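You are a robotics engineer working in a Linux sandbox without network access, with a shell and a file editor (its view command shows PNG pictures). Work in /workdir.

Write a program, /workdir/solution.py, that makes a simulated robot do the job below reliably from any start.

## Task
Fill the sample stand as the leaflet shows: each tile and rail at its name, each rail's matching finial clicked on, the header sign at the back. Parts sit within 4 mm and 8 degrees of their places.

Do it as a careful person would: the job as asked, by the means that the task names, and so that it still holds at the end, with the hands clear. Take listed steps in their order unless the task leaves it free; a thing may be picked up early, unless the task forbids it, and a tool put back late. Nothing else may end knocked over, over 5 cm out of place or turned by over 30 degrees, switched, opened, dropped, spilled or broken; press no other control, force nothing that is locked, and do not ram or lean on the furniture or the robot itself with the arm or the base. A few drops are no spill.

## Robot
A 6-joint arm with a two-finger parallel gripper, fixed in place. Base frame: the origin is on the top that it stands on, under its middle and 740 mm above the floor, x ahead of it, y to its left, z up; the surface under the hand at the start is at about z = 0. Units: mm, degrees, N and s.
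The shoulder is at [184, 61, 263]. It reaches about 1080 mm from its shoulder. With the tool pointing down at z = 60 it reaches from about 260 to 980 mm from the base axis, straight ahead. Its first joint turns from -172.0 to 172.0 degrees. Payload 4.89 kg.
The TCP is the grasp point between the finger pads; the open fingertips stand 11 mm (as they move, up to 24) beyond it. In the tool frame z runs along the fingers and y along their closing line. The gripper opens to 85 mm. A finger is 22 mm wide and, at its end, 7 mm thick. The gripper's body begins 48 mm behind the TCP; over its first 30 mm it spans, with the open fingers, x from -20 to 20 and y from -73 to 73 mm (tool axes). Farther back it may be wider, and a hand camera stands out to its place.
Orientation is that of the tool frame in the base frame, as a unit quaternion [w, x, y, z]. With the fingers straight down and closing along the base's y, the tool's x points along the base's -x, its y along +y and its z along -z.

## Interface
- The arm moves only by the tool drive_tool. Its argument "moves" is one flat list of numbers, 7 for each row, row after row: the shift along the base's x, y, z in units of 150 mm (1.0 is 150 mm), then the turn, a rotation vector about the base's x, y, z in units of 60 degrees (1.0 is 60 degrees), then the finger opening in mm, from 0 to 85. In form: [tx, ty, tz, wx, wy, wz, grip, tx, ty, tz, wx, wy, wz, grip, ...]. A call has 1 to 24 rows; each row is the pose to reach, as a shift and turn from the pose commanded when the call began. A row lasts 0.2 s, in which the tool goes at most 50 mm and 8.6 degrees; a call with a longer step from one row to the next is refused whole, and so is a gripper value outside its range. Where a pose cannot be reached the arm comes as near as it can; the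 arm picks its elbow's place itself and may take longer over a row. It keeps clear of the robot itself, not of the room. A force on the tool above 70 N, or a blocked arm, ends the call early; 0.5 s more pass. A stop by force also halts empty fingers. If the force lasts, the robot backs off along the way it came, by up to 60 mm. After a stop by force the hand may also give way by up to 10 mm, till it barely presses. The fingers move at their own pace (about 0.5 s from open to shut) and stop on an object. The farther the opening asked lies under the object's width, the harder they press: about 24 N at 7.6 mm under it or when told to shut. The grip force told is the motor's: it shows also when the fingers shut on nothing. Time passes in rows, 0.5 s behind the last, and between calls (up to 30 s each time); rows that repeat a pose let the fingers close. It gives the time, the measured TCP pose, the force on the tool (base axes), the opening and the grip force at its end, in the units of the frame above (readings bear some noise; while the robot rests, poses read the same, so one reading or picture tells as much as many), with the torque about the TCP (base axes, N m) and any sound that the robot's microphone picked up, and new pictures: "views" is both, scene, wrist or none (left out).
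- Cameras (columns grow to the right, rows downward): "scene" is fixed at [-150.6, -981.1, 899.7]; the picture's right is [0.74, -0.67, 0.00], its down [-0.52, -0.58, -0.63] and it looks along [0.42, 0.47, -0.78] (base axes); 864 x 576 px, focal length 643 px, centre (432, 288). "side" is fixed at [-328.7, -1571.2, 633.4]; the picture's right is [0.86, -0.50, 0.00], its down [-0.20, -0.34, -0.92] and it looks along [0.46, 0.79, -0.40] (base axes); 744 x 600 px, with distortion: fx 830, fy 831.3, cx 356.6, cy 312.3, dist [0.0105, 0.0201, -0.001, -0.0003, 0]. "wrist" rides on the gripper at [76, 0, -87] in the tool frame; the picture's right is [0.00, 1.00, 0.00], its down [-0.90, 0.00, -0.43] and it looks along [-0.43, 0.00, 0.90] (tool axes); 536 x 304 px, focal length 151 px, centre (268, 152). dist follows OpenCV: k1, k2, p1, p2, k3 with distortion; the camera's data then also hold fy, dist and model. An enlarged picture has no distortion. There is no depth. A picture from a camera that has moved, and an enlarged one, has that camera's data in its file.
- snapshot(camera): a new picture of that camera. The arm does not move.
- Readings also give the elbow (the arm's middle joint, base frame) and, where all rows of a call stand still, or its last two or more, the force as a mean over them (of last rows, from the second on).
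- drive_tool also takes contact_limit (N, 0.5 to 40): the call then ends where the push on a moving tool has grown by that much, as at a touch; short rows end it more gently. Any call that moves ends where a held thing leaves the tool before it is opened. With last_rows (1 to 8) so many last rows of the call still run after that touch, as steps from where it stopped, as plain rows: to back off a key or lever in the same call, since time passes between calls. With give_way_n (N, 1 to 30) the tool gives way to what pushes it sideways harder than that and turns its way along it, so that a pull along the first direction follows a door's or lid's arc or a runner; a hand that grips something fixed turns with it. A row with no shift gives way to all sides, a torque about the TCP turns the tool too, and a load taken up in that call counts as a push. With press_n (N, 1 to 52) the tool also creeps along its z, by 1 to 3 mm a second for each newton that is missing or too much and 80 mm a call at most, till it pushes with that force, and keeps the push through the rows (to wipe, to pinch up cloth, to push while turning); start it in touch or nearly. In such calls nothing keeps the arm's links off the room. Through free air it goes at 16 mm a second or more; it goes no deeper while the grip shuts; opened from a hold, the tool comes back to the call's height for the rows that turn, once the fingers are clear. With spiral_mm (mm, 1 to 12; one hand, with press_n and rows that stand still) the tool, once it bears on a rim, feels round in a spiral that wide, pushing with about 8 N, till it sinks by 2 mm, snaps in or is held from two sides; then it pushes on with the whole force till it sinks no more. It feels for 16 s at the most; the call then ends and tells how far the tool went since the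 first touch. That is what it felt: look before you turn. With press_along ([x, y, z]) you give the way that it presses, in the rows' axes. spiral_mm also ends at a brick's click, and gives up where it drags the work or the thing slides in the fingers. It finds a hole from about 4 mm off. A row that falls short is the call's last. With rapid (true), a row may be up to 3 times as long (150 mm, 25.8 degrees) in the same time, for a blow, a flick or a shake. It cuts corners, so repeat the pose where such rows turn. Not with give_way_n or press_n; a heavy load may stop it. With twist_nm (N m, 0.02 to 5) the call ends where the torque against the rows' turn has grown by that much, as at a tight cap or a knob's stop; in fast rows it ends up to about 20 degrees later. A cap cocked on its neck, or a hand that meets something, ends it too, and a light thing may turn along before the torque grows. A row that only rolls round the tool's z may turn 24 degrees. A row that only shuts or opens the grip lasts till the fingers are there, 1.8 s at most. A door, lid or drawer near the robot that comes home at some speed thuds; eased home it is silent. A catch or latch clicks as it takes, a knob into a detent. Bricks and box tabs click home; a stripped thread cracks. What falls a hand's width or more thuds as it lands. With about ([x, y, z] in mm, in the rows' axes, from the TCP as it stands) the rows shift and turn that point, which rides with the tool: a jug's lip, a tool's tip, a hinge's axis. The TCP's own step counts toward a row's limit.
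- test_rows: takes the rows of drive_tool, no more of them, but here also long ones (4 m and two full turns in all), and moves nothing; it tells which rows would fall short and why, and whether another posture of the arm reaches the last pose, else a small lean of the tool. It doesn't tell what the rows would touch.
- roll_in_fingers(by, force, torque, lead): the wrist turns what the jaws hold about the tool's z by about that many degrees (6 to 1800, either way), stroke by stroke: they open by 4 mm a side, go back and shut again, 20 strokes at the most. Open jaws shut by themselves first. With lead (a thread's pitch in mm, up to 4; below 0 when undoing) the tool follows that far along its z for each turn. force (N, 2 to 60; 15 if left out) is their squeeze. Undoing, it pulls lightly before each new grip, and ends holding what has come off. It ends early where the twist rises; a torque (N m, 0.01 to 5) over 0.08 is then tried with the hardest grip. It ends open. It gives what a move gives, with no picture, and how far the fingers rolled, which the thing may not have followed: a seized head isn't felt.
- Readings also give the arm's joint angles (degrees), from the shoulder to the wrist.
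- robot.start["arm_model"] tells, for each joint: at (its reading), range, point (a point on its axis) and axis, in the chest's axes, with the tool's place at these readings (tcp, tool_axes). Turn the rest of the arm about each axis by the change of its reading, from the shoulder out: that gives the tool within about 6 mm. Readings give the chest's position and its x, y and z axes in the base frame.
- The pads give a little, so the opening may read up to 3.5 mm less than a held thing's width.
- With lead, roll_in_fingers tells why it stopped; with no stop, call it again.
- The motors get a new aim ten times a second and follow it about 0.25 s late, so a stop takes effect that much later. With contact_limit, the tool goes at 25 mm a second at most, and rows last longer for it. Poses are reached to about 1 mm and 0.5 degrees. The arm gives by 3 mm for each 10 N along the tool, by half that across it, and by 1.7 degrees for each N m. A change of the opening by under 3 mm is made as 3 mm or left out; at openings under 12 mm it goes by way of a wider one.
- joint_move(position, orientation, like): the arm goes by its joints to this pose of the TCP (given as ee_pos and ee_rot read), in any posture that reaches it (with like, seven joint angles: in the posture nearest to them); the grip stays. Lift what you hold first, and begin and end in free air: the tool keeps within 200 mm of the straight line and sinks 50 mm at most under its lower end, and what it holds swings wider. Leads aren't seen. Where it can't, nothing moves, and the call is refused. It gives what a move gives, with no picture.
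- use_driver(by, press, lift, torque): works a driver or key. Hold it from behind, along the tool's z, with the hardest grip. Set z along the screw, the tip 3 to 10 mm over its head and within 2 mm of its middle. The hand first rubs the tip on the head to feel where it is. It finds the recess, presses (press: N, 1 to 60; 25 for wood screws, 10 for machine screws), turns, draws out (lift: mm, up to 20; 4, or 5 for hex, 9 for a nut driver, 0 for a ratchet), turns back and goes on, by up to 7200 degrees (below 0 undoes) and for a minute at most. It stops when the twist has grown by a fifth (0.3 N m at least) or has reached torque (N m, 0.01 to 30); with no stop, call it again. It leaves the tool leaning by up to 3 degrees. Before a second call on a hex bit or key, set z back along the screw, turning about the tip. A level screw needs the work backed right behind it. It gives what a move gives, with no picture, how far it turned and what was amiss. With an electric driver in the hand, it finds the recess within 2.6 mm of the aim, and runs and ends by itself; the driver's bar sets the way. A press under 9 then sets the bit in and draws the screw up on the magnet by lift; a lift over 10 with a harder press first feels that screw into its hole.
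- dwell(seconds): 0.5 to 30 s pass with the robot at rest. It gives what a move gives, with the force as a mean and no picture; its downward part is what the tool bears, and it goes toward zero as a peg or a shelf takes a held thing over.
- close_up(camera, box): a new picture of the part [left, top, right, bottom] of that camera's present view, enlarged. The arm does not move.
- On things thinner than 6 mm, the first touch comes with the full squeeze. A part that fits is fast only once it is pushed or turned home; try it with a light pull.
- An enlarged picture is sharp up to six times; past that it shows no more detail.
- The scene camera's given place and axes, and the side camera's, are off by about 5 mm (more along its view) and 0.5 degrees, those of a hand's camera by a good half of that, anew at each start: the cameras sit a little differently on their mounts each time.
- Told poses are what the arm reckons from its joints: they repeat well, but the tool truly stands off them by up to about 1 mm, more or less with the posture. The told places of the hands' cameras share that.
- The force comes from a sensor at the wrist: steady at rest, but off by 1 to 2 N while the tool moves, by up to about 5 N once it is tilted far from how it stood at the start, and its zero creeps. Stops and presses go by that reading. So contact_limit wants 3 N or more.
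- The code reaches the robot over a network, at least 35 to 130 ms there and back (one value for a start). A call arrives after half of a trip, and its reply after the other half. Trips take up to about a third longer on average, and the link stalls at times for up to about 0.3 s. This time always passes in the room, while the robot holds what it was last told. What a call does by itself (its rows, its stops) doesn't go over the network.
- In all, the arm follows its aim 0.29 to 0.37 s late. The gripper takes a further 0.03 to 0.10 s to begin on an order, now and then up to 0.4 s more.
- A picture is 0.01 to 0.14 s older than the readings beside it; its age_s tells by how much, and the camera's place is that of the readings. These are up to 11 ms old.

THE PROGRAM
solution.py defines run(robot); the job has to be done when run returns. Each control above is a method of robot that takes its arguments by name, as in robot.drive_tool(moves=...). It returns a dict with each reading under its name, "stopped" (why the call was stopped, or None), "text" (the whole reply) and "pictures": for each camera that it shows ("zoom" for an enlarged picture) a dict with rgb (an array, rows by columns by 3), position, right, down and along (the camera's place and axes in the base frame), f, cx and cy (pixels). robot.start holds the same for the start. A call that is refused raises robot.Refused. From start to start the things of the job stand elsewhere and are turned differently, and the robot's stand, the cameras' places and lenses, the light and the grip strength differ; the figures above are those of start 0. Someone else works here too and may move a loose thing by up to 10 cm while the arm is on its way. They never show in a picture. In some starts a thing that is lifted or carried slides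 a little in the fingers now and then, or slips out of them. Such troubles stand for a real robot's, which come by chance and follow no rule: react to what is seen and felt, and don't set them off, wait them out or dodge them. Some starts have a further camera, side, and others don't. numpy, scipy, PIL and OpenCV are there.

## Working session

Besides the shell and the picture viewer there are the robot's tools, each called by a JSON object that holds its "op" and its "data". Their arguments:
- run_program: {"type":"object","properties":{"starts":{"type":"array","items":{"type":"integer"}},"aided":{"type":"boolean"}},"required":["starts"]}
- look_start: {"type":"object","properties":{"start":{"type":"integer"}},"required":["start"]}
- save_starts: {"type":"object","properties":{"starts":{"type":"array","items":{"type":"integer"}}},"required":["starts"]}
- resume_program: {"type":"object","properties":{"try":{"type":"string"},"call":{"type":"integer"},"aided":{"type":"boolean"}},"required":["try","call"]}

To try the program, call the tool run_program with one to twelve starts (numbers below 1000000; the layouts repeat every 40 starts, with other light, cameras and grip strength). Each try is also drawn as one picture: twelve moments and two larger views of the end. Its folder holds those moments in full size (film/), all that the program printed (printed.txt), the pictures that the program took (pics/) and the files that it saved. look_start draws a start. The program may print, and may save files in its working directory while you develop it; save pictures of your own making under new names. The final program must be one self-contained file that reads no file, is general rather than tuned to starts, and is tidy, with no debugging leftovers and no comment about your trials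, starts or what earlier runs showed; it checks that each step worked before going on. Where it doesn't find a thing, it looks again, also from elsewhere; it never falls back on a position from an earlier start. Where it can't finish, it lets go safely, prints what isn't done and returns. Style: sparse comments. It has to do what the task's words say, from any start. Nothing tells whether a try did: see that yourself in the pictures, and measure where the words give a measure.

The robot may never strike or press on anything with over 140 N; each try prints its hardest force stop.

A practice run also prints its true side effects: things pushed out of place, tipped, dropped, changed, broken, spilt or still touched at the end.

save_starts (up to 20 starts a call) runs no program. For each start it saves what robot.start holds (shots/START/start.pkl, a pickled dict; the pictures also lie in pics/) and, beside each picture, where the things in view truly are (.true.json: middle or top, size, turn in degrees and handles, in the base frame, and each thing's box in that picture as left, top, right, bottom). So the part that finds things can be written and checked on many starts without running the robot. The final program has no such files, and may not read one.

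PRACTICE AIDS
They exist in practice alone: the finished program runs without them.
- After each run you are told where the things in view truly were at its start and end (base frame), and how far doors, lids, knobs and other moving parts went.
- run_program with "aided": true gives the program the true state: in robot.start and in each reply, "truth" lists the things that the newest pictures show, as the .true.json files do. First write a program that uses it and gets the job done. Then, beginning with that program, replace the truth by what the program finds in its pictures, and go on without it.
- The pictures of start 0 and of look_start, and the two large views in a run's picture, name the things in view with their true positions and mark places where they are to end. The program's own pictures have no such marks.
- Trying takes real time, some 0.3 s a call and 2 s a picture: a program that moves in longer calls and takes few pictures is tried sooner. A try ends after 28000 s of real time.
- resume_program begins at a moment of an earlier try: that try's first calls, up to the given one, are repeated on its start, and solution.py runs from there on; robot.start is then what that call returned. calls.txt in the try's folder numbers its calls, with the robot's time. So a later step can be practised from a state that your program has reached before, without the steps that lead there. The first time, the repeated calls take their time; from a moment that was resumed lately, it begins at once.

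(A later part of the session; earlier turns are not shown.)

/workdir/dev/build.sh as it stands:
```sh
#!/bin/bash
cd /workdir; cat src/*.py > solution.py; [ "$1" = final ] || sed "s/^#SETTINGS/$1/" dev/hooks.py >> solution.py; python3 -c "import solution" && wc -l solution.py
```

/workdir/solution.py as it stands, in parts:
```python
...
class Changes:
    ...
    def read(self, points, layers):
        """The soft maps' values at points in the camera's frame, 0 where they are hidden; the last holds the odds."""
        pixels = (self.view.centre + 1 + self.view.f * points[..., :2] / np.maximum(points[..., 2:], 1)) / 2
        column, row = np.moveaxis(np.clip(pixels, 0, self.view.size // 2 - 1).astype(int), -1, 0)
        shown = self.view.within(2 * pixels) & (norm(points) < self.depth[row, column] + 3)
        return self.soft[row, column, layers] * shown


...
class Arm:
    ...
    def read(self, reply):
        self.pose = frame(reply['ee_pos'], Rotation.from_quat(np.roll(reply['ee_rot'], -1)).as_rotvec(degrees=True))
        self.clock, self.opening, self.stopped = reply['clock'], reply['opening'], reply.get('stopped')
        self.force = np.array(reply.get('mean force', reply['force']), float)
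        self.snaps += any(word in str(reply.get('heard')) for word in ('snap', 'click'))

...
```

{"op": "run_program", "data": {"starts": [148,144,149,155,151,152,153,154], "aided": true}}

```text
start 148: the program ran to its end; ended at 115 s after 50 calls; force stops 0; side effects: none; picture: runs/041_start148/film.png
truly, at the start (base frame, mm): sample stand middle [524.0, -311.0, 45.0], turned 177.0 degrees; blue enamel tile middle [777.0, -305.0, 47.0], turned 180.0 degrees; red enamel tile middle [873.0, -365.0, 47.0], turned 180.0 degrees; cream enamel tile middle [777.0, -245.0, 47.0], turned 180.0 degrees; green enamel tile middle [873.0, -245.0, 47.0], turned 180.0 degrees; black enamel tile middle [777.0, -365.0, 47.0], turned 180.0 degrees; yellow enamel tile middle [873.0, -305.0, 47.0], turned 180.0 degrees; header sign middle [825.0, -420.0, 49.0], turned 180.0 degrees; brass rail sample middle [230.0, -370.0, 56.0], turned -180.0 degrees; copper rail sample middle [175.0, -370.0, 56.0], turned -180.0 degrees; nickel rail sample middle [285.0, -370.0, 56.0], turned -180.0 degrees; brass finial middle [58.0, -393.0, 16.0], turned 10.0 degrees; copper finial middle [312.0, -282.0, 25.0], turned -135.0 degrees; nickel finial middle [329.0, -127.0, 16.0], turned -34.0 degrees
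truly, at the end (base frame, mm): sample stand middle [524.0, -311.0, 45.0], turned 177.0 degrees; blue enamel tile middle [777.0, -305.0, 47.0], turned 180.0 degrees; red enamel tile middle [873.0, -365.0, 47.0], turned 180.0 degrees; cream enamel tile middle [777.0, -245.0, 47.0], turned 180.0 degrees; green enamel tile middle [873.0, -245.0, 47.0], turned 180.0 degrees; black enamel tile middle [777.0, -365.0, 47.0], turned 180.0 degrees; yellow enamel tile middle [873.0, -305.0, 47.0], turned 180.0 degrees; header sign middle [825.0, -420.0, 49.0], turned 180.0 degrees; brass rail sample middle [230.0, -370.0, 56.0], turned -180.0 degrees; copper rail sample middle [175.0, -370.0, 56.0], turned -180.0 degrees; nickel rail sample middle [285.0, -370.0, 56.0], turned -180.0 degrees; brass finial middle [58.0, -393.0, 16.0], turned 10.0 degrees; copper finial middle [312.0, -282.0, 25.0], turned -135.0 degrees; nickel finial middle [329.0, -127.0, 16.0], turned -34.0 degrees; rail board middle [230.0, -320.0, 15.0], turned 180.0 degrees; stand leaflet middle [248.0, -564.0, 133.0], turned -178.0 degrees
SURVEY ok; mount [-4.76  3.55 -2.74] [0.43 0.24 0.14] scene doubt 1
stand [ 524.23 -311.62   -0.03] 176.7 worst part 1.5
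Not in place: all parts
[115] END real 212 cpu 55

start 144: the program ran to its end; ended at 105 s after 48 calls; force stops 0; side effects: none; picture: runs/041_start144/film.png
truly, at the start (base frame, mm): sample stand middle [304.0, -479.0, 45.0], turned -89.0 degrees; blue enamel tile middle [323.0, -225.0, 47.0], turned -89.0 degrees; red enamel tile middle [381.0, -128.0, 47.0], turned -89.0 degrees; cream enamel tile middle [263.0, -227.0, 47.0], turned -89.0 degrees; green enamel tile middle [261.0, -131.0, 47.0], turned -89.0 degrees; black enamel tile middle [383.0, -224.0, 47.0], turned -89.0 degrees; yellow enamel tile middle [321.0, -129.0, 47.0], turned -89.0 degrees; header sign middle [437.0, -175.0, 49.0], turned -89.0 degrees; brass rail sample middle [370.0, -770.0, 56.0], turned -90.0 degrees; copper rail sample middle [370.0, -825.0, 56.0], turned -90.0 degrees; nickel rail sample middle [370.0, -715.0, 56.0], turned -90.0 degrees; brass finial middle [275.0, -825.0, 25.0], turned 90.0 degrees; copper finial middle [239.0, -713.0, 25.0], turned -36.0 degrees; nickel finial middle [133.0, -697.0, 16.0], turned 86.0 degrees; tile board middle [337.0, -177.0, 14.0], turned -89.0 degrees
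truly, at the end (base frame, mm): sample stand middle [304.0, -479.0, 45.0], turned -89.0 degrees; blue enamel tile middle [323.0, -225.0, 47.0], turned -89.0 degrees; red enamel tile middle [381.0, -128.0, 47.0], turned -89.0 degrees; cream enamel tile middle [263.0, -227.0, 47.0], turned -89.0 degrees; green enamel tile middle [261.0, -131.0, 47.0], turned -89.0 degrees; black enamel tile middle [383.0, -224.0, 47.0], turned -89.0 degrees; yellow enamel tile middle [321.0, -129.0, 47.0], turned -89.0 degrees; header sign middle [437.0, -175.0, 49.0], turned -89.0 degrees; brass rail sample middle [370.0, -770.0, 56.0], turned -90.0 degrees; copper rail sample middle [370.0, -825.0, 56.0], turned -90.0 degrees; nickel rail sample middle [370.0, -715.0, 56.0], turned -90.0 degrees; brass finial middle [275.0, -825.0, 25.0], turned 90.0 degrees; copper finial middle [239.0, -713.0, 25.0], turned -36.0 degrees; nickel finial middle [133.0, -697.0, 16.0], turned 86.0 degrees; rail board middle [320.0, -770.0, 15.0], turned -90.0 degrees; stand leaflet middle [549.0, -733.0, 133.0], turned -89.0 degrees
SURVEY ok; mount [-3.53  4.34 -3.95] [-0.44  0.01 -0.27] scene doubt 1
stand [ 304.64 -480.32    0.03] -89.6 worst part 2.0
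Not in place: all parts
[105] END real 209 cpu 55

start 149: the program ran to its end; ended at 130 s after 60 calls; force stops 0; side effects: none; picture: runs/041_start149/film.png
truly, at the start (base frame, mm): sample stand middle [528.0, -310.0, 45.0], turned -179.0 degrees; blue enamel tile middle [777.0, -305.0, 47.0], turned 180.0 degrees; red enamel tile middle [873.0, -365.0, 47.0], turned 180.0 degrees; cream enamel tile middle [777.0, -245.0, 47.0], turned 180.0 degrees; green enamel tile middle [873.0, -245.0, 47.0], turned 180.0 degrees; black enamel tile middle [777.0, -365.0, 47.0], turned 180.0 degrees; yellow enamel tile middle [873.0, -305.0, 47.0], turned 180.0 degrees; header sign middle [825.0, -420.0, 49.0], turned 180.0 degrees; brass rail sample middle [230.0, -370.0, 56.0], turned -180.0 degrees; copper rail sample middle [175.0, -370.0, 56.0], turned -180.0 degrees; nickel rail sample middle [285.0, -370.0, 56.0], turned -180.0 degrees; brass finial middle [137.0, -280.0, 25.0], turned -51.0 degrees; copper finial middle [318.0, -124.0, 16.0], turned 51.0 degrees; nickel finial middle [212.0, -278.0, 25.0], turned 115.0 degrees; rail board middle [230.0, -320.0, 15.0], turned 180.0 degrees; stand leaflet middle [213.0, -550.0, 133.0], turned 178.0 degrees
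truly, at the end (base frame, mm): sample stand middle [528.0, -310.0, 45.0], turned -179.0 degrees; blue enamel tile middle [777.0, -305.0, 47.0], turned 180.0 degrees; red enamel tile middle [873.0, -365.0, 47.0], turned 180.0 degrees; cream enamel tile middle [777.0, -245.0, 47.0], turned 180.0 degrees; green enamel tile middle [873.0, -245.0, 47.0], turned 180.0 degrees; black enamel tile middle [777.0, -365.0, 47.0], turned 180.0 degrees; yellow enamel tile middle [873.0, -305.0, 47.0], turned 180.0 degrees; header sign middle [825.0, -420.0, 49.0], turned 180.0 degrees; brass rail sample middle [230.0, -370.0, 56.0], turned -180.0 degrees; copper rail sample middle [175.0, -370.0, 56.0], turned -180.0 degrees; nickel rail sample middle [285.0, -370.0, 56.0], turned -180.0 degrees; brass finial middle [137.0, -280.0, 25.0], turned -51.0 degrees; copper finial middle [318.0, -124.0, 16.0], turned 51.0 degrees; nickel finial middle [212.0, -278.0, 25.0], turned 115.0 degrees; rail board middle [230.0, -320.0, 15.0], turned 180.0 degrees; stand leaflet middle [213.0, -550.0, 133.0], turned 178.0 degrees
SURVEY ok; mount [  3.9    1.61 -12.84] [ 0.72 -0.07 -0.03] scene doubt 1
stand [ 528.92 -310.29   -0.04] -178.5 worst part 1.2
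Not in place: all parts
[130] END real 245 cpu 66

start 155: the program ran to its end; ended at 135 s after 61 calls; force stops 0; side effects: none; picture: runs/041_start155/film.png
truly, at the start (base frame, mm): sample stand middle [314.0, 418.0, 45.0], turned -93.0 degrees; blue enamel tile middle [305.0, 677.0, 47.0], turned -90.0 degrees; red enamel tile middle [365.0, 773.0, 47.0], turned -90.0 degrees; cream enamel tile middle [245.0, 677.0, 47.0], turned -90.0 degrees; green enamel tile middle [245.0, 773.0, 47.0], turned -90.0 degrees; black enamel tile middle [365.0, 677.0, 47.0], turned -90.0 degrees; yellow enamel tile middle [305.0, 773.0, 47.0], turned -90.0 degrees; header sign middle [420.0, 725.0, 49.0], turned -90.0 degrees; brass rail sample middle [391.0, 131.0, 56.0], turned -83.0 degrees; copper rail sample middle [398.0, 77.0, 56.0], turned -83.0 degrees; nickel rail sample middle [384.0, 186.0, 56.0], turned -83.0 degrees; brass finial middle [367.0, -57.0, 16.0], turned 17.0 degrees; copper finial middle [290.0, 174.0, 25.0], turned 97.0 degrees; nickel finial middle [98.0, 186.0, 16.0], turned 163.0 degrees
truly, at the end (base frame, mm): sample stand middle [314.0, 418.0, 45.0], turned -93.0 degrees; blue enamel tile middle [305.0, 677.0, 47.0], turned -90.0 degrees; red enamel tile middle [365.0, 773.0, 47.0], turned -90.0 degrees; cream enamel tile middle [245.0, 677.0, 47.0], turned -90.0 degrees; green enamel tile middle [245.0, 773.0, 47.0], turned -90.0 degrees; black enamel tile middle [365.0, 677.0, 47.0], turned -90.0 degrees; yellow enamel tile middle [305.0, 773.0, 47.0], turned -90.0 degrees; header sign middle [420.0, 725.0, 49.0], turned -90.0 degrees; brass rail sample middle [391.0, 131.0, 56.0], turned -83.0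 degrees; copper rail sample middle [398.0, 77.0, 56.0], turned -83.0 degrees; nickel rail sample middle [384.0, 186.0, 56.0], turned -83.0 degrees; brass finial middle [367.0, -57.0, 16.0], turned 17.0 degrees; copper finial middle [290.0, 174.0, 25.0], turned 97.0 degrees; nickel finial middle [98.0, 186.0, 16.0], turned 163.0 degrees; rail board middle [342.0, 125.0, 15.0], turned -83.0 degrees; stand leaflet middle [575.0, 150.0, 133.0], turned -90.0 degrees
SURVEY ok; mount [ 0.51 -3.62 -2.28] [-0.07 -0.45 -0.14] scene doubt 1
stand [313.28 418.77  -0.01] -92.5 worst part 1.4
Not in place: all parts
[135] END real 257 cpu 64

start 151: the program ran to its end; ended at 117 s after 50 calls; force stops 0; side effects: none; picture: runs/041_start151/film.png
truly, at the start (base frame, mm): sample stand middle [520.0, -300.0, 45.0], turned -180.0 degrees; blue enamel tile middle [777.0, -305.0, 47.0], turned 180.0 degrees; red enamel tile middle [873.0, -365.0, 47.0], turned 180.0 degrees; cream enamel tile middle [777.0, -245.0, 47.0], turned 180.0 degrees; green enamel tile middle [873.0, -245.0, 47.0], turned 180.0 degrees; black enamel tile middle [777.0, -365.0, 47.0], turned 180.0 degrees; yellow enamel tile middle [873.0, -305.0, 47.0], turned 180.0 degrees; header sign middle [825.0, -420.0, 49.0], turned 180.0 degrees; brass rail sample middle [230.0, -370.0, 56.0], turned -180.0 degrees; copper rail sample middle [175.0, -370.0, 56.0], turned -180.0 degrees; nickel rail sample middle [285.0, -370.0, 56.0], turned -180.0 degrees; brass finial middle [59.0, -343.0, 16.0], turned 36.0 degrees; copper finial middle [318.0, -251.0, 25.0], turned 121.0 degrees; nickel finial middle [239.0, -243.0, 25.0], turned -129.0 degrees
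truly, at the end (base frame, mm): sample stand middle [520.0, -300.0, 45.0], turned -180.0 degrees; blue enamel tile middle [777.0, -305.0, 47.0], turned 180.0 degrees; red enamel tile middle [873.0, -365.0, 47.0], turned 180.0 degrees; cream enamel tile middle [777.0, -245.0, 47.0], turned 180.0 degrees; green enamel tile middle [873.0, -245.0, 47.0], turned 180.0 degrees; black enamel tile middle [777.0, -365.0, 47.0], turned 180.0 degrees; yellow enamel tile middle [873.0, -305.0, 47.0], turned 180.0 degrees; header sign middle [825.0, -420.0, 49.0], turned 180.0 degrees; brass rail sample middle [230.0, -370.0, 56.0], turned -180.0 degrees; copper rail sample middle [175.0, -370.0, 56.0], turned -180.0 degrees; nickel rail sample middle [285.0, -370.0, 56.0], turned -180.0 degrees; brass finial middle [59.0, -343.0, 16.0], turned 36.0 degrees; copper finial middle [318.0, -251.0, 25.0], turned 121.0 degrees; nickel finial middle [239.0, -243.0, 25.0], turned -129.0 degrees; rail board middle [230.0, -320.0, 15.0], turned 180.0 degrees; stand leaflet middle [267.0, -559.0, 133.0], turned -178.0 degrees
SURVEY ok; mount [-1.71 -7.51  1.54] [ 0.62  0.33 -0.09] scene doubt 1
stand [ 521.07 -300.33   -0.05] 179.8 worst part 1.8
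Not in place: all parts
[117] END real 234 cpu 59

start 152: the program ran to its end; ended at 118 s after 50 calls; force stops 0; side effects: none; picture: runs/041_start152/film.png
truly, at the start (base frame, mm): sample stand middle [520.0, -313.0, 45.0], turned -179.0 degrees; blue enamel tile middle [774.0, -318.0, 47.0], turned 180.0 degrees; red enamel tile middle [870.0, -378.0, 47.0], turned 180.0 degrees; cream enamel tile middle [774.0, -258.0, 47.0], turned 180.0 degrees; green enamel tile middle [870.0, -258.0, 47.0], turned 180.0 degrees; black enamel tile middle [774.0, -378.0, 47.0], turned 180.0 degrees; yellow enamel tile middle [870.0, -318.0, 47.0], turned 180.0 degrees; header sign middle [822.0, -433.0, 49.0], turned 180.0 degrees; brass rail sample middle [230.0, -370.0, 56.0], turned -180.0 degrees; copper rail sample middle [175.0, -370.0, 56.0], turned -180.0 degrees; nickel rail sample middle [285.0, -370.0, 56.0], turned -180.0 degrees; brass finial middle [148.0, -292.0, 25.0], turned -57.0 degrees; copper finial middle [297.0, -251.0, 25.0], turned 71.0 degrees; nickel finial middle [311.0, -84.0, 16.0], turned 25.0 degrees; rail board middle [230.0, -320.0, 15.0], turned 180.0 degrees; stand leaflet middle [273.0, -557.0, 133.0], turned 179.0 degrees
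truly, at the end (base frame, mm): sample stand middle [520.0, -313.0, 45.0], turned -179.0 degrees; blue enamel tile middle [774.0, -318.0, 47.0], turned 180.0 degrees; red enamel tile middle [870.0, -378.0, 47.0], turned 180.0 degrees; cream enamel tile middle [774.0, -258.0, 47.0], turned 180.0 degrees; green enamel tile middle [870.0, -258.0, 47.0], turned 180.0 degrees; black enamel tile middle [774.0, -378.0, 47.0], turned 180.0 degrees; yellow enamel tile middle [870.0, -318.0, 47.0], turned 180.0 degrees; header sign middle [822.0, -433.0, 49.0], turned 180.0 degrees; brass rail sample middle [230.0, -370.0, 56.0], turned -180.0 degrees; copper rail sample middle [175.0, -370.0, 56.0], turned -180.0 degrees; nickel rail sample middle [285.0, -370.0, 56.0], turned -180.0 degrees; brass finial middle [148.0, -292.0, 25.0], turned -57.0 degrees; copper finial middle [297.0, -251.0, 25.0], turned 71.0 degrees; nickel finial middle [311.0, -84.0, 16.0], turned 25.0 degrees; rail board middle [230.0, -320.0, 15.0], turned 180.0 degrees; stand leaflet middle [273.0, -557.0, 133.0], turned 179.0 degrees
SURVEY ok; mount [-5.97 -3.24  1.61] [ 0.7  -0.56 -0.34] scene doubt 1
stand [ 519.24 -312.06    0.  ] -178.9 worst part 1.1
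Not in place: all parts
[118] END real 211 cpu 56

start 153: the program ran to its end; ended at 117 s after 50 calls; force stops 0; side effects: none; picture: runs/041_start153/film.png
truly, at the start (base frame, mm): sample stand middle [524.0, -310.0, 45.0], turned -178.0 degrees; blue enamel tile middle [777.0, -305.0, 47.0], turned 180.0 degrees; red enamel tile middle [873.0, -365.0, 47.0], turned 180.0 degrees; cream enamel tile middle [777.0, -245.0, 47.0], turned 180.0 degrees; green enamel tile middle [873.0, -245.0, 47.0], turned 180.0 degrees; black enamel tile middle [777.0, -365.0, 47.0], turned 180.0 degrees; yellow enamel tile middle [873.0, -305.0, 47.0], turned 180.0 degrees; header sign middle [825.0, -420.0, 49.0], turned 180.0 degrees; brass rail sample middle [230.0, -370.0, 56.0], turned -180.0 degrees; copper rail sample middle [175.0, -370.0, 56.0], turned -180.0 degrees; nickel rail sample middle [285.0, -370.0, 56.0], turned -180.0 degrees; brass finial middle [69.0, -379.0, 16.0], turned -4.0 degrees; copper finial middle [322.0, -290.0, 25.0], turned 15.0 degrees; nickel finial middle [257.0, -227.0, 25.0], turned 58.0 degrees; stand leaflet middle [230.0, -563.0, 133.0], turned -177.0 degrees; rail board middle [230.0, -320.0, 15.0], turned 180.0 degrees
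truly, at the end (base frame, mm): sample stand middle [524.0, -310.0, 45.0], turned -178.0 degrees; blue enamel tile middle [777.0, -305.0, 47.0], turned 180.0 degrees; red enamel tile middle [873.0, -365.0, 47.0], turned 180.0 degrees; cream enamel tile middle [777.0, -245.0, 47.0], turned 180.0 degrees; green enamel tile middle [873.0, -245.0, 47.0], turned 180.0 degrees; black enamel tile middle [777.0, -365.0, 47.0], turned 180.0 degrees; yellow enamel tile middle [873.0, -305.0, 47.0], turned 180.0 degrees; header sign middle [825.0, -420.0, 49.0], turned 180.0 degrees; brass rail sample middle [230.0, -370.0, 56.0], turned -180.0 degrees; copper rail sample middle [175.0, -370.0, 56.0], turned -180.0 degrees; nickel rail sample middle [285.0, -370.0, 56.0], turned -180.0 degrees; brass finial middle [69.0, -379.0, 16.0], turned -4.0 degrees; copper finial middle [322.0, -290.0, 25.0], turned 15.0 degrees; nickel finial middle [257.0, -227.0, 25.0], turned 58.0 degrees; rail board middle [230.0, -320.0, 15.0], turned 180.0 degrees; stand leaflet middle [230.0, -563.0, 133.0], turned -177.0 degrees
SURVEY ok; mount [ 1.06 -8.2   3.7 ] [ 0.46 -0.09  0.17] scene doubt 1
stand [ 524.25 -309.53   -0.03] -177.9 worst part 0.7
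Not in place: all parts
[118] END real 228 cpu 59

start 154: the program ran to its end; ended at 119 s after 50 calls; force stops 0; side effects: none; picture: runs/041_start154/film.png
truly, at the start (base frame, mm): sample stand middle [521.0, -212.0, 45.0], turned -180.0 degrees; blue enamel tile middle [777.0, -205.0, 47.0], turned 180.0 degrees; red enamel tile middle [873.0, -265.0, 47.0], turned 180.0 degrees; cream enamel tile middle [777.0, -145.0, 47.0], turned 180.0 degrees; green enamel tile middle [873.0, -145.0, 47.0], turned 180.0 degrees; black enamel tile middle [777.0, -265.0, 47.0], turned 180.0 degrees; yellow enamel tile middle [873.0, -205.0, 47.0], turned 180.0 degrees; header sign middle [825.0, -320.0, 49.0], turned 180.0 degrees; brass rail sample middle [217.0, -264.0, 56.0], turned 177.0 degrees; copper rail sample middle [162.0, -261.0, 56.0], turned 177.0 degrees; nickel rail sample middle [272.0, -267.0, 56.0], turned 177.0 degrees; brass finial middle [167.0, -166.0, 25.0], turned -3.0 degrees; copper finial middle [365.0, 5.0, 16.0], turned 134.0 degrees; nickel finial middle [209.0, -165.0, 25.0], turned 172.0 degrees; stand leaflet middle [214.0, -456.0, 133.0], turned -175.0 degrees; rail board middle [219.0, -214.0, 15.0], turned 177.0 degrees
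truly, at the end (base frame, mm): sample stand middle [521.0, -212.0, 45.0], turned -180.0 degrees; blue enamel tile middle [777.0, -205.0, 47.0], turned 180.0 degrees; red enamel tile middle [873.0, -265.0, 47.0], turned 180.0 degrees; cream enamel tile middle [777.0, -145.0, 47.0], turned 180.0 degrees; green enamel tile middle [873.0, -145.0, 47.0], turned 180.0 degrees; black enamel tile middle [777.0, -265.0, 47.0], turned 180.0 degrees; yellow enamel tile middle [873.0, -205.0, 47.0], turned 180.0 degrees; header sign middle [825.0, -320.0, 49.0], turned 180.0 degrees; brass rail sample middle [217.0, -264.0, 56.0], turned 177.0 degrees; copper rail sample middle [162.0, -261.0, 56.0], turned 177.0 degrees; nickel rail sample middle [272.0, -267.0, 56.0], turned 177.0 degrees; brass finial middle [167.0, -166.0, 25.0], turned -3.0 degrees; copper finial middle [365.0, 5.0, 16.0], turned 134.0 degrees; nickel finial middle [209.0, -165.0, 25.0], turned 172.0 degrees; rail board middle [219.0, -214.0, 15.0], turned 177.0 degrees; stand leaflet middle [214.0, -456.0, 133.0], turned -175.0 degrees
SURVEY ok; mount [-4.4  -0.48  8.99] [-0.6  -0.08  0.02] scene doubt 1
stand [ 522.04 -213.18    0.09] -179.3 worst part 1.9
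Not in place: all parts
[119] END real 241 cpu 57
```

```bash
cd /workdir; for d in runs/041_*; do echo $d $(grep "located\|calibrated" $d/trace.txt | awk '{printf "%s%s:%s ", $1,substr($3,1,5), ($4=="board"?$5:$4)}'); done; cat src/e_job.py
```

```text
runs/041_start144 [24]stand:True [36]rail:True [36]tile:True [36]leafl:True [84]True:[
runs/041_start148 [26]stand:True [38]rail:True [38]tile:True [38]leafl:True [96]True:[
runs/041_start149 [29]stand:False [38]stand:True [51]rail:True [51]tile:True [51]leafl:True [110]True:[
runs/041_start151 [29]stand:True [42]rail:True [42]tile:True [42]leafl:True [98]True:[
runs/041_start152 [26]stand:True [39]rail:True [39]tile:True [39]leafl:True [97]True:[
runs/041_start153 [28]stand:True [41]rail:True [41]tile:True [41]leafl:True [98]True:[
runs/041_start154 [27]stand:True [40]rail:True [40]tile:True [40]leafl:True [99]True:[
runs/041_start155 [26]stand:True [38]rail:True [38]tile:True [38]leafl:False [72]leafl:True [116]True:[313.28


# ---------------------------------------------------------------- handling

PAD = grid(np.arange(-10.5, 11), [0], -np.arange(.5, 30))
HOVER = 27
PATIENCE = 4200  # s


def pinches(shape):
    """Where a part can be held: a frame whose y is the closing line, the width there, and the bearing surface.

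    That is given as its extent sideways, up and down, and the least area that the pads have to cover.
    """
    for side in (0, 90, 180, 270):
        across, up = (shape.height, shape.width) if side % 180 else (shape.width, shape.height)
        base = frame(shape.middle, (0, side, 0))
        for spin in range(0, 360, 15):
            if isinstance(shape, Plate) and spin % 180 == 0:
                yield base @ flat(0, 0, spin, up / 2 - 11), shape.thickness, (25, 11, 40, 200)
            elif isinstance(shape, Plate) and spin % 90 == 0 and across < 78:
                yield base @ flat(0, 0, spin, 12), across, (shape.thickness / 2, 15, 40, 15)
            elif shape is RAIL and side % 180 == 0:
                yield base @ flat(0, 0, spin, 26), shape.width, (2, 14, 40, 50)
                yield base @ flat(0, 0, spin, 10), shape.width, (2, 30, 40, 50)
            elif shape is FINIAL and side % 180 == 0:
                yield base @ flat(0, 0, spin), shape.width, (3, 3, 3, 32)


def hugs(finial):
    """Pinches across both the ball and the collar, for a finial that lies too cramped for the others."""
    for heading in range(0, 360, 15):
        pinch = inv(finial.pose) @ flat(*finial.middle[:2], heading, finial.middle[2])
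        extra = max(18.3 * abs(pinch[2, 1]) + 12 * norm(pinch[:2, 1]) - 13.5, 0)
        yield pinch @ frame((0, -np.sign(pinch[2, 1]) * extra / 2, 0)), FINIAL.width + extra, (3, 3, 3, 32)


def levelled(part):
    """The part's pose; a round one is spun about its axis until its y lies level."""
    pose = part.pose
    if isinstance(part.shape, Plate) or pose[2, 2] > .99:
        return pose
    return pose @ flat(0, 0, np.degrees(np.arctan2(-pose[2, 1], -pose[2, 0])))


def crowding(room, least, value):
    """The value with a cost for passing close by something; None with less than the least room."""
    return None if room < least else (5 * max(0, 6 - room) + 40 * max(0, 1 - room), value)


def awkwardness(shape, grip, up):
    """A cost for a grip that leans and lies off to the side of the part's middle, with up in the part's axes."""
    lean = angle(up, -grip[:3, 2])
    return np.inf if lean > 62 else lean + lean ** 2 / 40 + norm(np.cross(up, grip[:3, 3] - shape.middle)) / 2


def seats(part):
    holder, place = part.seat
    return [Thing(part.name, part.shape, frame(place, spin * UP), holder) for spin in SPINS[part.shape]]


def berths(part):
    """Sockets in the part's board, where it can be put down for a better grip; the sign also fits on end."""
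    if not part.berth:
        return []
    (board, place), shape = part.berth, part.shape
    poses = [frame(place, spin * UP) for spin in SPINS[shape]]
    if shape is SIGN:
        poses += [pose @ frame(shape.width / 2 * UP, (0, side, 0)) @ frame(-shape.middle)
                  for pose in poses for side in (90, -90)]
    return [Thing(part.name, shape, pose, board) for pose in poses]


def base_of(socket):
    return socket.holder.holder or socket.holder


def up_of(socket):
    return socket.holder.pose[:3, 2]


def height_over(socket, part):
    return (part.middle - socket.middle) @ up_of(socket)


def mouth_of(socket):
    """The middle of the socket's opening."""
    bottom = ((socket.hull - socket.middle) @ up_of(socket)).min()
    return socket.middle + (bottom + DEPTH[socket.shape]) * up_of(socket)


def turn_between(socket, part):
    return norm(turn_of(inv(socket.pose) @ part.pose))


def tool_over(socket, held, height):
    return frame(height * up_of(socket)) @ socket.pose @ inv(held)


class Job(Bench):
    def __init__(self, robot):
        super().__init__(robot)
        self.surveyed, self.clicked = False, set()

    def is_home(self, part):
        return part.holder is part.seat[0] and (part.shape is not FINIAL or part in self.clicked)

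    def placings(self, part, held, width, sockets):
        """The sockets in which the hand has room to put the part, the best first."""
        turning = 0 if part.shape is FINIAL else 20
        options = [(strain(tool_over(socket, held, 0)) + turning * (socket.local[0, 0] < .99), socket)
                   for socket in sockets]

        def refine(socket):
            tool = tool_over(socket, held, 0)
            poses = [tool, tool_over(socket, held, DEPTH[part.shape] + 20), backed(tool, 30)]
            return crowding(self.room(poses, max(width + 7, 15), part), -2, socket)

        return (socket for _, socket in cheapest(options, refine))

    def grasps(self, part, sockets, margin):
        """Ways to take the part for these sockets: its pose in the hand, the width and the opening; the best first."""
        part.pose = pose = levelled(part)
        ups = {tuple(socket.local[2, :3].round()) for socket in sockets}
        righting = part.shape is FINIAL and not sockets

        def prospect(grip, width):
            if righting:
                up = UP if pose[2, 2] > -.3 else np.array([-1., 0., 0.])
                return min(awkwardness(FINIAL, grip, up), 300) + 20 * (width - FINIAL.width)
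            leans = [awkwardness(part.shape, grip, np.array(up)) for up in ups]
            return min(leans) + 60 * (width > 30) if sockets else -30 * (width > 30)

        options, choices = [], itertools.chain(pinches(part.shape), hugs(part) if righting else ())
        for (pinch, width, surface), slant in itertools.product(choices, range(-90, 91, 15)):
            grip = pinch @ hand((0, 0, 0), 0, slant)
            tool, cost = pose @ grip, awkwardness(part.shape, grip, pose[2, :3]) + prospect(grip, width)
            if cost < np.inf:
                cost += strain(tool) - norm(lean_of(tool)) + 60 * abs(tool[2, 1]) - pinch[2, 3] / 2
                options.append((cost, (pinch, slant, width, surface)))

        def refine(option):
            pinch, slant, width, (across, above, below, least) = option
            bites = []
            for bite, shift in itertools.product((10, 6, 3, 1.5, 0, -3, -5, -7, -8.5), (0, 4, -4, 7, -7)):
                tip = hand((0, 0, 0), 0, slant) @ frame((shift, 0, bite))
                x, _, z = apply(tip, PAD).T
                if ((abs(x) < across) & (z < above) & (z > -below)).sum() >= least:
                    held = inv(backed(pinch @ tip, fingertip(width)))
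                    bites += [(6 * (10 - bite) + 5 * abs(shift) - spare / 7, (held, width, min(width + spare, 85)))
                              for spare in (14, 7)]
            return next(cheapest(bites, fits), None)

        def fits(grasp):
            held, width, opening = grasp
            tool = pose @ inv(held)
            room = self.room([tool], width, part)
            if room >= margin:
                room = min(room, self.room([tool, backed(tool, 20), backed(tool, 40)], opening))
            return crowding(room, margin, grasp)

        return (grasp for _, grasp in cheapest(options, refine))

    def clearance(self, part, step=0):
        """How far the part, shifted by the step, stays from the other things."""
        return min(gap(apply(inv(thing.pose), part.hull + step), thing.shape.solids).min()
                   for thing in self.things if thing is not part)

    def plan(self, part):
        """The sockets to take the part to (none: the bare table), the grasp for that, and the way to it; or None."""
        arm, aims = self.arm, [seats(part)]
        if part.holder is None:
            aims += [sockets for sockets in [berths(part)] if sockets] + [[]]
        elif part.local[2, 2] < .5:
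            aims += [[socket for socket in berths(part) if socket.local[:3, 2] @ top > .5]
                     for top in (UP, -part.local[:3, 2])]
        tries = list(itertools.product((.8, -2), aims))
        if part.shape is not FINIAL and self.clearance(part) > 20:
            tries.sort(key=lambda option: not option[1])  # from open table to open table gains least
        for margin, sockets in tries:
            for held, width, opening in itertools.islice(self.grasps(part, sockets, margin), 60):
                tool = part.pose @ inv(held)
                ends = (tool_over(socket, held, 0) for socket in self.placings(part, held, width, sockets))
                if not sockets or any(arm.reaches(backed(end, 40), end) for end in itertools.islice(ends, 4)):
                    if path := self.way_to(backed(tool, 40), opening, [tool]):
                        return sockets, (held, width, opening), path
        return None

    def drag(self, part):
        """Press the shut fingers on a loose part that lies too cramped to be taken, and draw it toward open table."""
        arm, top, options = self.arm, part.middle + part.shape.thickness / 2 * UP, []
        least = min(self.clearance(part), 5) - 1.5
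        for step in ring((0, 0), 50, 0, 16):
            fresh = part.holder is None and all(norm(part.middle + step - place) > 30 for place in part.trail)
            if fresh and all(self.clearance(part, share * step) > least for share in (.2, .6)):
                gain = 5 * min(self.clearance(part, step), 45) - norm(top + step - self.stand.middle) / 2
                for heading, lean in itertools.product(range(0, 360, 30), range(-45, 46, 15)):
                    start = hand(top, heading, lean) @ frame((-11 * np.sign(lean), 0, -fingertip(0)))
                    options.append((strain(start) + strain(frame(step) @ start) - gain, [start, frame(step) @ start]))
        choices = cheapest(options, lambda ends: crowding(self.room(ends, 0, part), 1, ends))
        for _, (start, end) in itertools.islice(choices, 30):
            if path := self.way_to(raised(start, 25), 0, [start, end]):
                self.follow(path, 0)
                arm.move([raised(start, -4)], touch=4)
                step = (end - start)[:3, 3]
                part.trail += [part.middle, part.middle + step]
                if -3 < (arm.pose - start)[2, 3] < 8:
                    arm.drive(subdivide([arm.aim, frame(step) @ arm.aim], 2.2, 5), press_n=5, press_along=[0, 0, -1])
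                    part.pose = frame(step) @ part.pose
                self.follow([raised(arm.aim, 30)])
                return True
        return False

    def fetch(self, part, grasp, path):
        arm, (held, width, opening) = self.arm, grasp
        self.follow(path, opening)
        views = [arm.look(part.corners)]
        if part.holder:
            foot = frame((*part.middle[:2], part.hull[:, 2].min()), turn_of(part.holder.pose))
            shown = fit(part, views, [1, 1.5, .4, .7, .3, .5], self.things, foot)
        else:
            shown = fit(part, views, [1.5, 1.5, .3, .2, .2, 1], self.things, frame(part.middle))
        if shown < .45:
            raise Trouble('it is not where it was')
        tool, stretch = part.pose @ inv(held), fingertip(width) - fingertip(opening)
        beyond = stretch + 5 if part.holder is None and width > 40 else 0  # feel for what a plate lies on
        arm.move([backed(tool, 25), backed(tool, -beyond)], touch=6 - 2 * bool(beyond))
        if (arm.stopped or beyond) and (inv(tool) @ arm.pose)[2, 3] > -3.5:
            arm.move([backed(arm.aim, stretch + .5)])  # the fingers grow longer as they shut
        if not arm.stopped:
            arm.set_grip(0)
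        if arm.grip or not (FINIAL.width if part.shape is FINIAL else width) - 3.6 < arm.opening < width + 2:
            part.missed += [part.middle] * bool(arm.opening < 1.5)
            part.fumbles += 1
            arm.set_grip(opening)
            arm.move([backed(arm.aim, 45)])
            raise Trouble('the fingers did not get hold of it')
        deeper = (inv(tool) @ arm.aim)[2, 3] if beyond else 0
        arm.load, part.holder, part.local, part.fumbles = part, arm, frame(-deeper * UP) @ held, 0

    def lift(self, part, opening):
        arm, start, width = self.arm, self.arm.aim, self.arm.opening
        self.clicked.discard(part)
        self.follow([raised(start, DEPTH[part.shape] + 6)])
        if abs(arm.opening - width) > 1.2:
            arm.move([start], touch=4)
            self.release(None, opening)
            raise Trouble('it slid to the fingertips')

    def exposure(self, tool):
        """How much of the held part the scene camera can see with the hand at this pose."""
        part, view = self.arm.load, copy.copy(self.arm.first_views['scene'])
        view.tool, view.opening = tool, self.arm.opening
        others = [thing for thing in self.things if thing is not part]
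        return view.sees(apply(tool @ part.local, part.shape.hull), others).mean()

    def gauge(self, part, views):
        """Fit the held part's place in the fingers to the views; False where they do not show it.

        The hand camera sees a plate edge-on, so without the scene camera its place is only nudged.
        """
        arm, former = self.arm, part.local
        free = not isinstance(part.shape, Plate) or (len(views) > 1 and self.exposure(arm.pose) > .25)
        axes = arm.pose @ frame((0, 0, fingertip(arm.opening) - 8))
        spread = [1.5, .4, 2, .5, 2, .5] if free else [.3, .4, .3, .5, .3, .5]
        trials = [(fit(part, views, spread, self.things, axes, jumps=int(free)) + .04, part.local)]
        for slide in (0, 7, 14, 21) if free and trials[0][0] < .8 else ():
            part.pose = raised(arm.pose @ former, -slide)
            trials.append((fit(part, views, [4, .4, 4, 1, 7, 1], self.things, axes, jumps=2) - slide / 700, part.local))
        shown, local = max(trials, key=first)
        part.local = local if shown >= .45 else former
        return shown >= .45

    def show(self, part):
        """Where the arm hides the held part from the scene camera, carry it aside and measure it there."""
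        arm = self.arm
        if part.shape is FINIAL or self.exposure(arm.pose) > .25:
            return
        tools = [frame(step) @ arm.aim for step in grid(range(-420, 421, 60), range(-420, 421, 60), [0, 70, 140])]
        options = [(norm((tool - arm.aim)[:3, 3]) + strain(tool), tool) for tool in tools]
< truncated lines 289-299 >
... now nor in a review.
        """
        base, points = base_of(socket), np.vstack([part.corners, square(mouth_of(socket), 30)])
        views, former = [self.arm.look(points)], base.pose
        if fit(base, views, [1, 1, .4, .1, .1, .3], self.things) < .5:
            base.pose = former
            if not reviewed:
                return False
        views += self.scene_view(base, points)
        if socket.holder is not base:
            fit(socket.holder, views, [.2, .2, .2, .7, .7, 0], self.things, socket.holder.pose @ frame((0, 0, 12)))
        return self.gauge(part, views)

    def approach(self, part, sockets):
        """Bring the held part over the best of the sockets, and give that."""
        self.unwind()
        for socket in itertools.islice(self.placings(part, part.local, self.arm.opening, sockets), 20):
            over, home = (tool_over(socket, part.local, height) for height in (DEPTH[part.shape] + HOVER, 0))
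            if path := self.way_to(over, self.arm.opening, [backed(home, 40), home]):
                self.follow(path)
                return socket
        raise Trouble('there is no way to its place')

    def insert(self, part, sockets):
        arm, depth = self.arm, DEPTH[part.shape]
        misses, reviewed = 0, False
        for _ in range(12):
            socket = self.approach(part, sockets)
            if (misses in (2, 4) and not reviewed) or not self.sight(part, socket, reviewed):
                self.show(part)
                self.review(base_of(socket))
                reviewed = True
                continue
            change = inv(arm.pose) @ tool_over(socket, part.local, depth + HOVER)
            if norm(change[:3, 3]) > 4 or norm(turn_of(change)) > 3:
                continue
            snaps, nudge = arm.snaps, (0, 0, 1, -1)[misses % 4]
            if not isinstance(part.shape, Plate):
                self.sink(part, socket)
            elif socket.local[2, 2] > .5 and arm.opening < 40:
                self.sink_by_corner(part, socket, nudge)
            else:
                self.sink_by_dabs(part, socket, nudge)
            if height_over(socket, part) >= 5:
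                self.sight(part, socket, reviewed)
            if height_over(socket, part) < 5 and (part.shape is not FINIAL or self.click(socket, snaps)):
                return self.leave(part, socket)
            misses, reviewed = misses + 1, False
            self.follow([frame((depth + HOVER - height_over(socket, part)) * up_of(socket)) @ arm.aim])
        raise Trouble('it does not go in')

    def sink(self, part, socket):
        arm, depth = self.arm, DEPTH[part.shape]
        over, home = (tool_over(socket, part.local, height) for height in (depth + 8, -5))
        arm.move([over, home], touch=5)
        if 5 < height_over(socket, part) < depth + 2:
            arm.move([home], touch=9)
        if depth - 6 < height_over(socket, part) < depth + 2:
            arm.feel(-up_of(socket))

    def sink_by_corner(self, part, socket, aside):
        """Dip one corner of a plate in, slide it to the slot's end, and let the other one down."""
        arm, tilt = self.arm, 540 / part.shape.width
        bulk = apply(inv(part.local), (15, 0, -150))  # the hand tilts away from the side that it leans to
        corner = flat(0, 0, 180 * (bulk[0] > 0)) @ frame((part.shape.width / 2, 0, 0))

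        def tool_at(along, height, share):
            return socket.pose @ corner @ frame((along, aside, height), (0, share * tilt, 0)) @ inv(part.local @ corner)

        def reached():
            return (inv(socket.pose @ corner) @ part.pose @ corner)[:3, 3]

        if not arm.move([tool_at(-4, 24, 1), tool_at(-4, 11, 1)], touch=5) and 14 < reached()[2] < 18:
            arm.move([tool_at(-4, 11, 1)], touch=8)
        if reached()[2] > 14:
            return
        arm.move([tool_at(3, max(reached()[2], 11), 1)], step=.8, touch=3.5)
        along = reached()[0] + 5 * np.radians(tilt)
        if arm.move([tool_at(along - .7, 9, .3), tool_at(along - .8, 5, 0)], touch=6):
            arm.move([tool_at(along - .8, -5, 0)], touch=5)

    def sink_by_dabs(self, part, socket, along):
        """Dab for the slot from side to side; slid over the rim, a plate held by its edges would swivel."""
        arm, depth = self.arm, DEPTH[part.shape]
        for aside in (0, 1.5, -1.5, 3, -3, 4.5, -4.5):
            shift = frame(socket.holder.pose[:3, :2] @ [along, aside])
            over, dipped, home = (shift @ tool_over(socket, part.local, up) for up in (depth + 4, depth - 8, -5))
            if arm.move([over], touch=5):
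                arm.move([dipped], step=2, touch=5)
            if height_over(socket, part) < depth - 4:
                arm.move([home], touch=9)
                return
            arm.move([raised(arm.aim, 4)])

    def click(self, socket, snaps):
        """Press the held finial down until it is heard to snap, or bears far more than that takes."""
        arm, start = self.arm, self.arm.aim
        for push in range(7, 27, 3):
            if arm.snaps == snaps:
                arm.move([frame(-push * up_of(socket)) @ start], step=3)
            if arm.snaps > snaps or arm.force @ up_of(socket) > 32:
                self.clicked.add(arm.load)
                break
            if norm(arm.force) > 40:
                break
        arm.move([start])
        return arm.load in self.clicked

    def leave(self, part, socket):
        self.release(socket.holder)
        view = self.review(base_of(socket), 0, 45) if part.shape is SIGN else self.arm.look(part.corners)
        if not self.sits(part, socket, [view]):
            raise Trouble('it does not sit in its socket')

    def release(self, holder, opening=15):
        self.arm.let_go(holder)
        self.arm.set_grip(max(self.arm.opening + 7, opening))
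        self.follow([backed(self.arm.aim, 40)])

    def sits(self, part, socket, views):
        """Whether the views, or in doubt closer ones, show the part in the socket; if so, that is its place now."""
        others, plate = [thing for thing in self.things if thing is not part], isinstance(part.shape, Plate)
        axes = frame(mouth_of(socket), turn_of(socket.holder.pose))
        for slack, least in ((.5, .5 + .15 * plate), (1, .45)):
            trial = Thing(part.name, part.shape, socket.local, socket.holder)
            views = views or self.close_views(trial)
            shown = fit(trial, views, [slack, slack, 1.2, 1.5, 1.5, .4 * plate], others, axes)
            height = height_over(socket, trial)
            if shown < .25 or shown > least and height > 3.5:
                break
            if shown > max(least, transparency(trial, views, others) + .2):
                self.place(part, raised(trial.local, -height), trial.holder)
                return True
            views = None
        return False

    def oddness(self, view, points):
        """How unlike the bare table the view looks at each point."""
        beside = apply(self.stand.pose, STAND.patches[(STAND.patches[:, 3:] == TABLE).all(1), :3])
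        beside = beside[view.sees(beside + UP, self.things)]
        table = np.median(tones(view.sample(view.project(beside))), 0) if len(beside) else tones(TABLE)
        pixels = view.project(points)
        return np.minimum(off_colour(tones(view.sample(pixels)), table) + ~view.within(pixels), 1)

    def bare_spots(self):
        """Places on the table with nothing on or near them, each with a cost."""
        arm, centre = self.arm, self.stand.middle * [1, 1, 0]
        views = [arm.first_views['scene'], arm.look(square(centre, 450), 'scene')]
        spots = centre + grid(np.arange(-400, 401, 40), np.arange(-400, 401, 40), [0])
        around = spots[:, None] + grid(np.arange(-100, 101, 10), np.arange(-100, 101, 10), [0])
        odd = np.min([self.oddness(view, around) for view in views], 0).max(1)
        others = [thing for thing in self.things if thing is not arm.load]
        crowded = 140 - np.min([gap(apply(inv(thing.pose), spots), thing.shape.solids) for thing in others], 0)
        off_reach = np.maximum(abs(norm((spots - SHOULDER)[:, :2]) - 560) - 110, 0)
        detour = norm(spots - centre) + norm(spots - arm.load.middle)
        costs = 300 * odd + 2 * np.maximum(crowded, 0) + off_reach + detour / 10
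        return [(-1000 * merit, spot) for spot, merit in peaks(spots, -costs / 1000, 4, 70)]

    def leads_on(self, part, pose):
        """Whether the held plate or rail, once it has toppled flat from this pose, could be taken to a socket."""
        job, trial, middle = copy.copy(self), copy.copy(part), apply(pose, part.shape.middle)
        upper = pose[2, 1] * pose[:3, 1] if isinstance(part.shape, Plate) else UP - pose[2, 2] * pose[:3, 2]
        toppling = frame((*middle[:2], part.shape.thickness / 2), swing(upper, UP)) @ frame(-middle)
        trial.holder, trial.local = None, toppling @ pose
        job.things, job.arm = [trial if thing is part else thing for thing in self.things], copy.copy(self.arm)
        job.arm.load = None
        plan = job.plan(trial)
        return bool(plan and plan[0])

    def lay_down(self, part):
        """Put the held part on the bare table: as flat as the hand allows, but a finial on its foot or its side."""
        self.unwind()
        arm, options = self.arm, []
        for (cost, spot), heading, lean in itertools.product(self.bare_spots(), range(0, 360, 30), range(-45, 46, 15)):
            tool = hand(spot, heading, lean)
            tool = raised(tool, 1 - self.swept([tool], arm.opening, True)[:, 2].min())
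            pose = tool @ part.local
            if part.shape is FINIAL:
                cost += np.interp(angle(pose[:3, 2], UP), [0, 45, 85, 110, 132, 180], [0, 350, 120, 300, 240, 350])
            options.append((cost + strain(tool) / 2 + 4 * apply(pose, part.shape.middle)[2], tool))

        def next_hand(tool):
            """A cost for taking the part up again from the side of its top; the sign, from either end."""
            pose, costs = tool @ part.local, []
            for x, y, z in (pose[:3, 0], -pose[:3, 0]) if part.shape is SIGN else (pose[:3, 2],):
                again = hand(apply(pose, part.shape.middle), np.degrees(np.arctan2(y, x)), -45 * (z < .8))
                room = self.room([backed(again, 50), backed(again, 90)], 41, part)
                costs.append(min(strain(again), 150) + 8 * np.clip(18 - room, 0, 25))
            return min(costs), tool

        tools = [tool for _, tool in itertools.islice(cheapest(options, next_hand), 40)]
        proven = (tool for tool in tools[:24] if part.shape is FINIAL or self.leads_on(part, tool @ part.local))
        for tool in itertools.chain(proven, tools):
            if path := self.way_to(raised(tool, 30), arm.opening, [tool]):
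                self.follow(path)
                arm.move([raised(tool, -3)], touch=4)
                return self.release(None)
        raise Trouble('there is nowhere to put it down')

    def transfer(self, part):
        """Move the part once: to its seat, or where no grasp allows that, to its berth or the bare table.

        A finial that already sits on its rail is only pressed.
        """
        self.unwind()
        if part.fumbles > 1 and self.drag(part):
            part.fumbles = 0
            return
        if not (plan := self.plan(part)):
            part.missed.append(part.middle)
            if self.drag(part):
                return
            raise Trouble('there is no way to take it')
        sockets, grasp, path = plan
        perched = part.holder is part.seat[0]
        try:
            self.fetch(part, grasp, path)
            if perched:
                self.click(sockets[0], self.arm.snaps)
                return self.leave(part, sockets[0])
            self.lift(part, grasp[2])
            if sockets:
                self.insert(part, sockets)
        finally:
            if self.arm.load:
                self.lay_down(part)

    def recheck(self, part):
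        """After a mishap, see where the holders stand and whether the part sits in one of them."""
        self.lose(part)
        for sockets in (seats(part), berths(part)):
            if sockets and part.local is not None and norm(sockets[0].middle - part.middle) < 160:
                socket = min(sockets, key=lambda socket: turn_between(socket, part))
                if self.sits(part, socket, [self.review(base_of(socket), 0, 45)]):
                    return

    def mount(self, part):
        mishap = False
        for _ in range(12):
            try:
                if mishap:
                    self.recheck(part)
                mishap = False
                if self.is_home(part) or self.arm.clock > PATIENCE:
                    return
                if part.holder is None and not self.find(part):
                    return print(f'{part.name}: it is not to be found')
                for socket in seats(part) + berths(part):
                    if norm(socket.middle - part.middle) < 3 and turn_between(socket, part) < 9:
                        part.attach(socket.holder)
                if not self.is_home(part):
                    self.transfer(part)
            except (Trouble, self.arm.robot.Refused) as trouble:
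                print(f'{part.name}: {trouble}')
                mishap = True
                if self.arm.load:
                    raise

    def inspect(self):
        """Check from two sides that all that was mounted still sits in its seat; a finial speaks for its rail."""
        views, bearing = [self.review(self.stand, turn, 45) for turn in (40, -20)], []
        for part in filter(self.is_home, reversed(self.parts)):
            socket = min(seats(part), key=lambda socket: turn_between(socket, part))
            if part in bearing or self.sits(part, socket, views):
                bearing.append(part.holder)
            else:
                self.recheck(part)

    def do(self):
        self.survey()
        self.surveyed = True
        for _ in range(3):
            for part in self.parts:
                if part.shape is not FINIAL or self.is_home(part.seat[0]):
                    self.mount(part)
            self.inspect()
            if all(map(self.is_home, self.parts)):
                return

    def stand_clear(self):
        """Set down whatever is still held, right where it is, and lift the hand away."""
        arm = self.arm
        if arm.load:
            arm.move([raised(arm.aim, 15 - arm.aim[2, 3])], touch=4)
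            self.release(None)
        arm.move(self.way_up(arm.aim, 200, arm.opening) or [at_least(arm.aim, 200)])


def run(robot):
    job = Job(robot)
    for step in (job.do, job.stand_clear):
        try:
            step()
        except Exception as trouble:
            print(f'Given up: {trouble}')
    left = [part.name for part in job.parts if not job.is_home(part)] if job.surveyed else ['all parts']
    print('Not in place: ' + ', '.join(left) if left else 'The stand is filled.')
```

```bash
cd /workdir; dev/build.sh final; cp -r src /tmp/src_v13; cp solution.py /tmp/final_v13.py; awk 'length>120' solution.py | wc -l; grep -n "truth\|pickle\|open(\|STATE" solution.py; python3 -m pyflakes solution.py 2>&1 | head; python3 - <<'E'
import re,ast
s=open('/workdir/solution.py').read()
names={n.name for n in ast.walk(ast.parse(s)) if isinstance(n,(ast.FunctionDef,ast.ClassDef))}|set(re.findall(r'^([A-Z_]+) =',s,re.M))
print([n for n in names if len(re.findall(r'\b'+n+r'\b',s))<2])
E
```

```text
2090 solution.py
0
python3.13: No module named pyflakes
['run']
```

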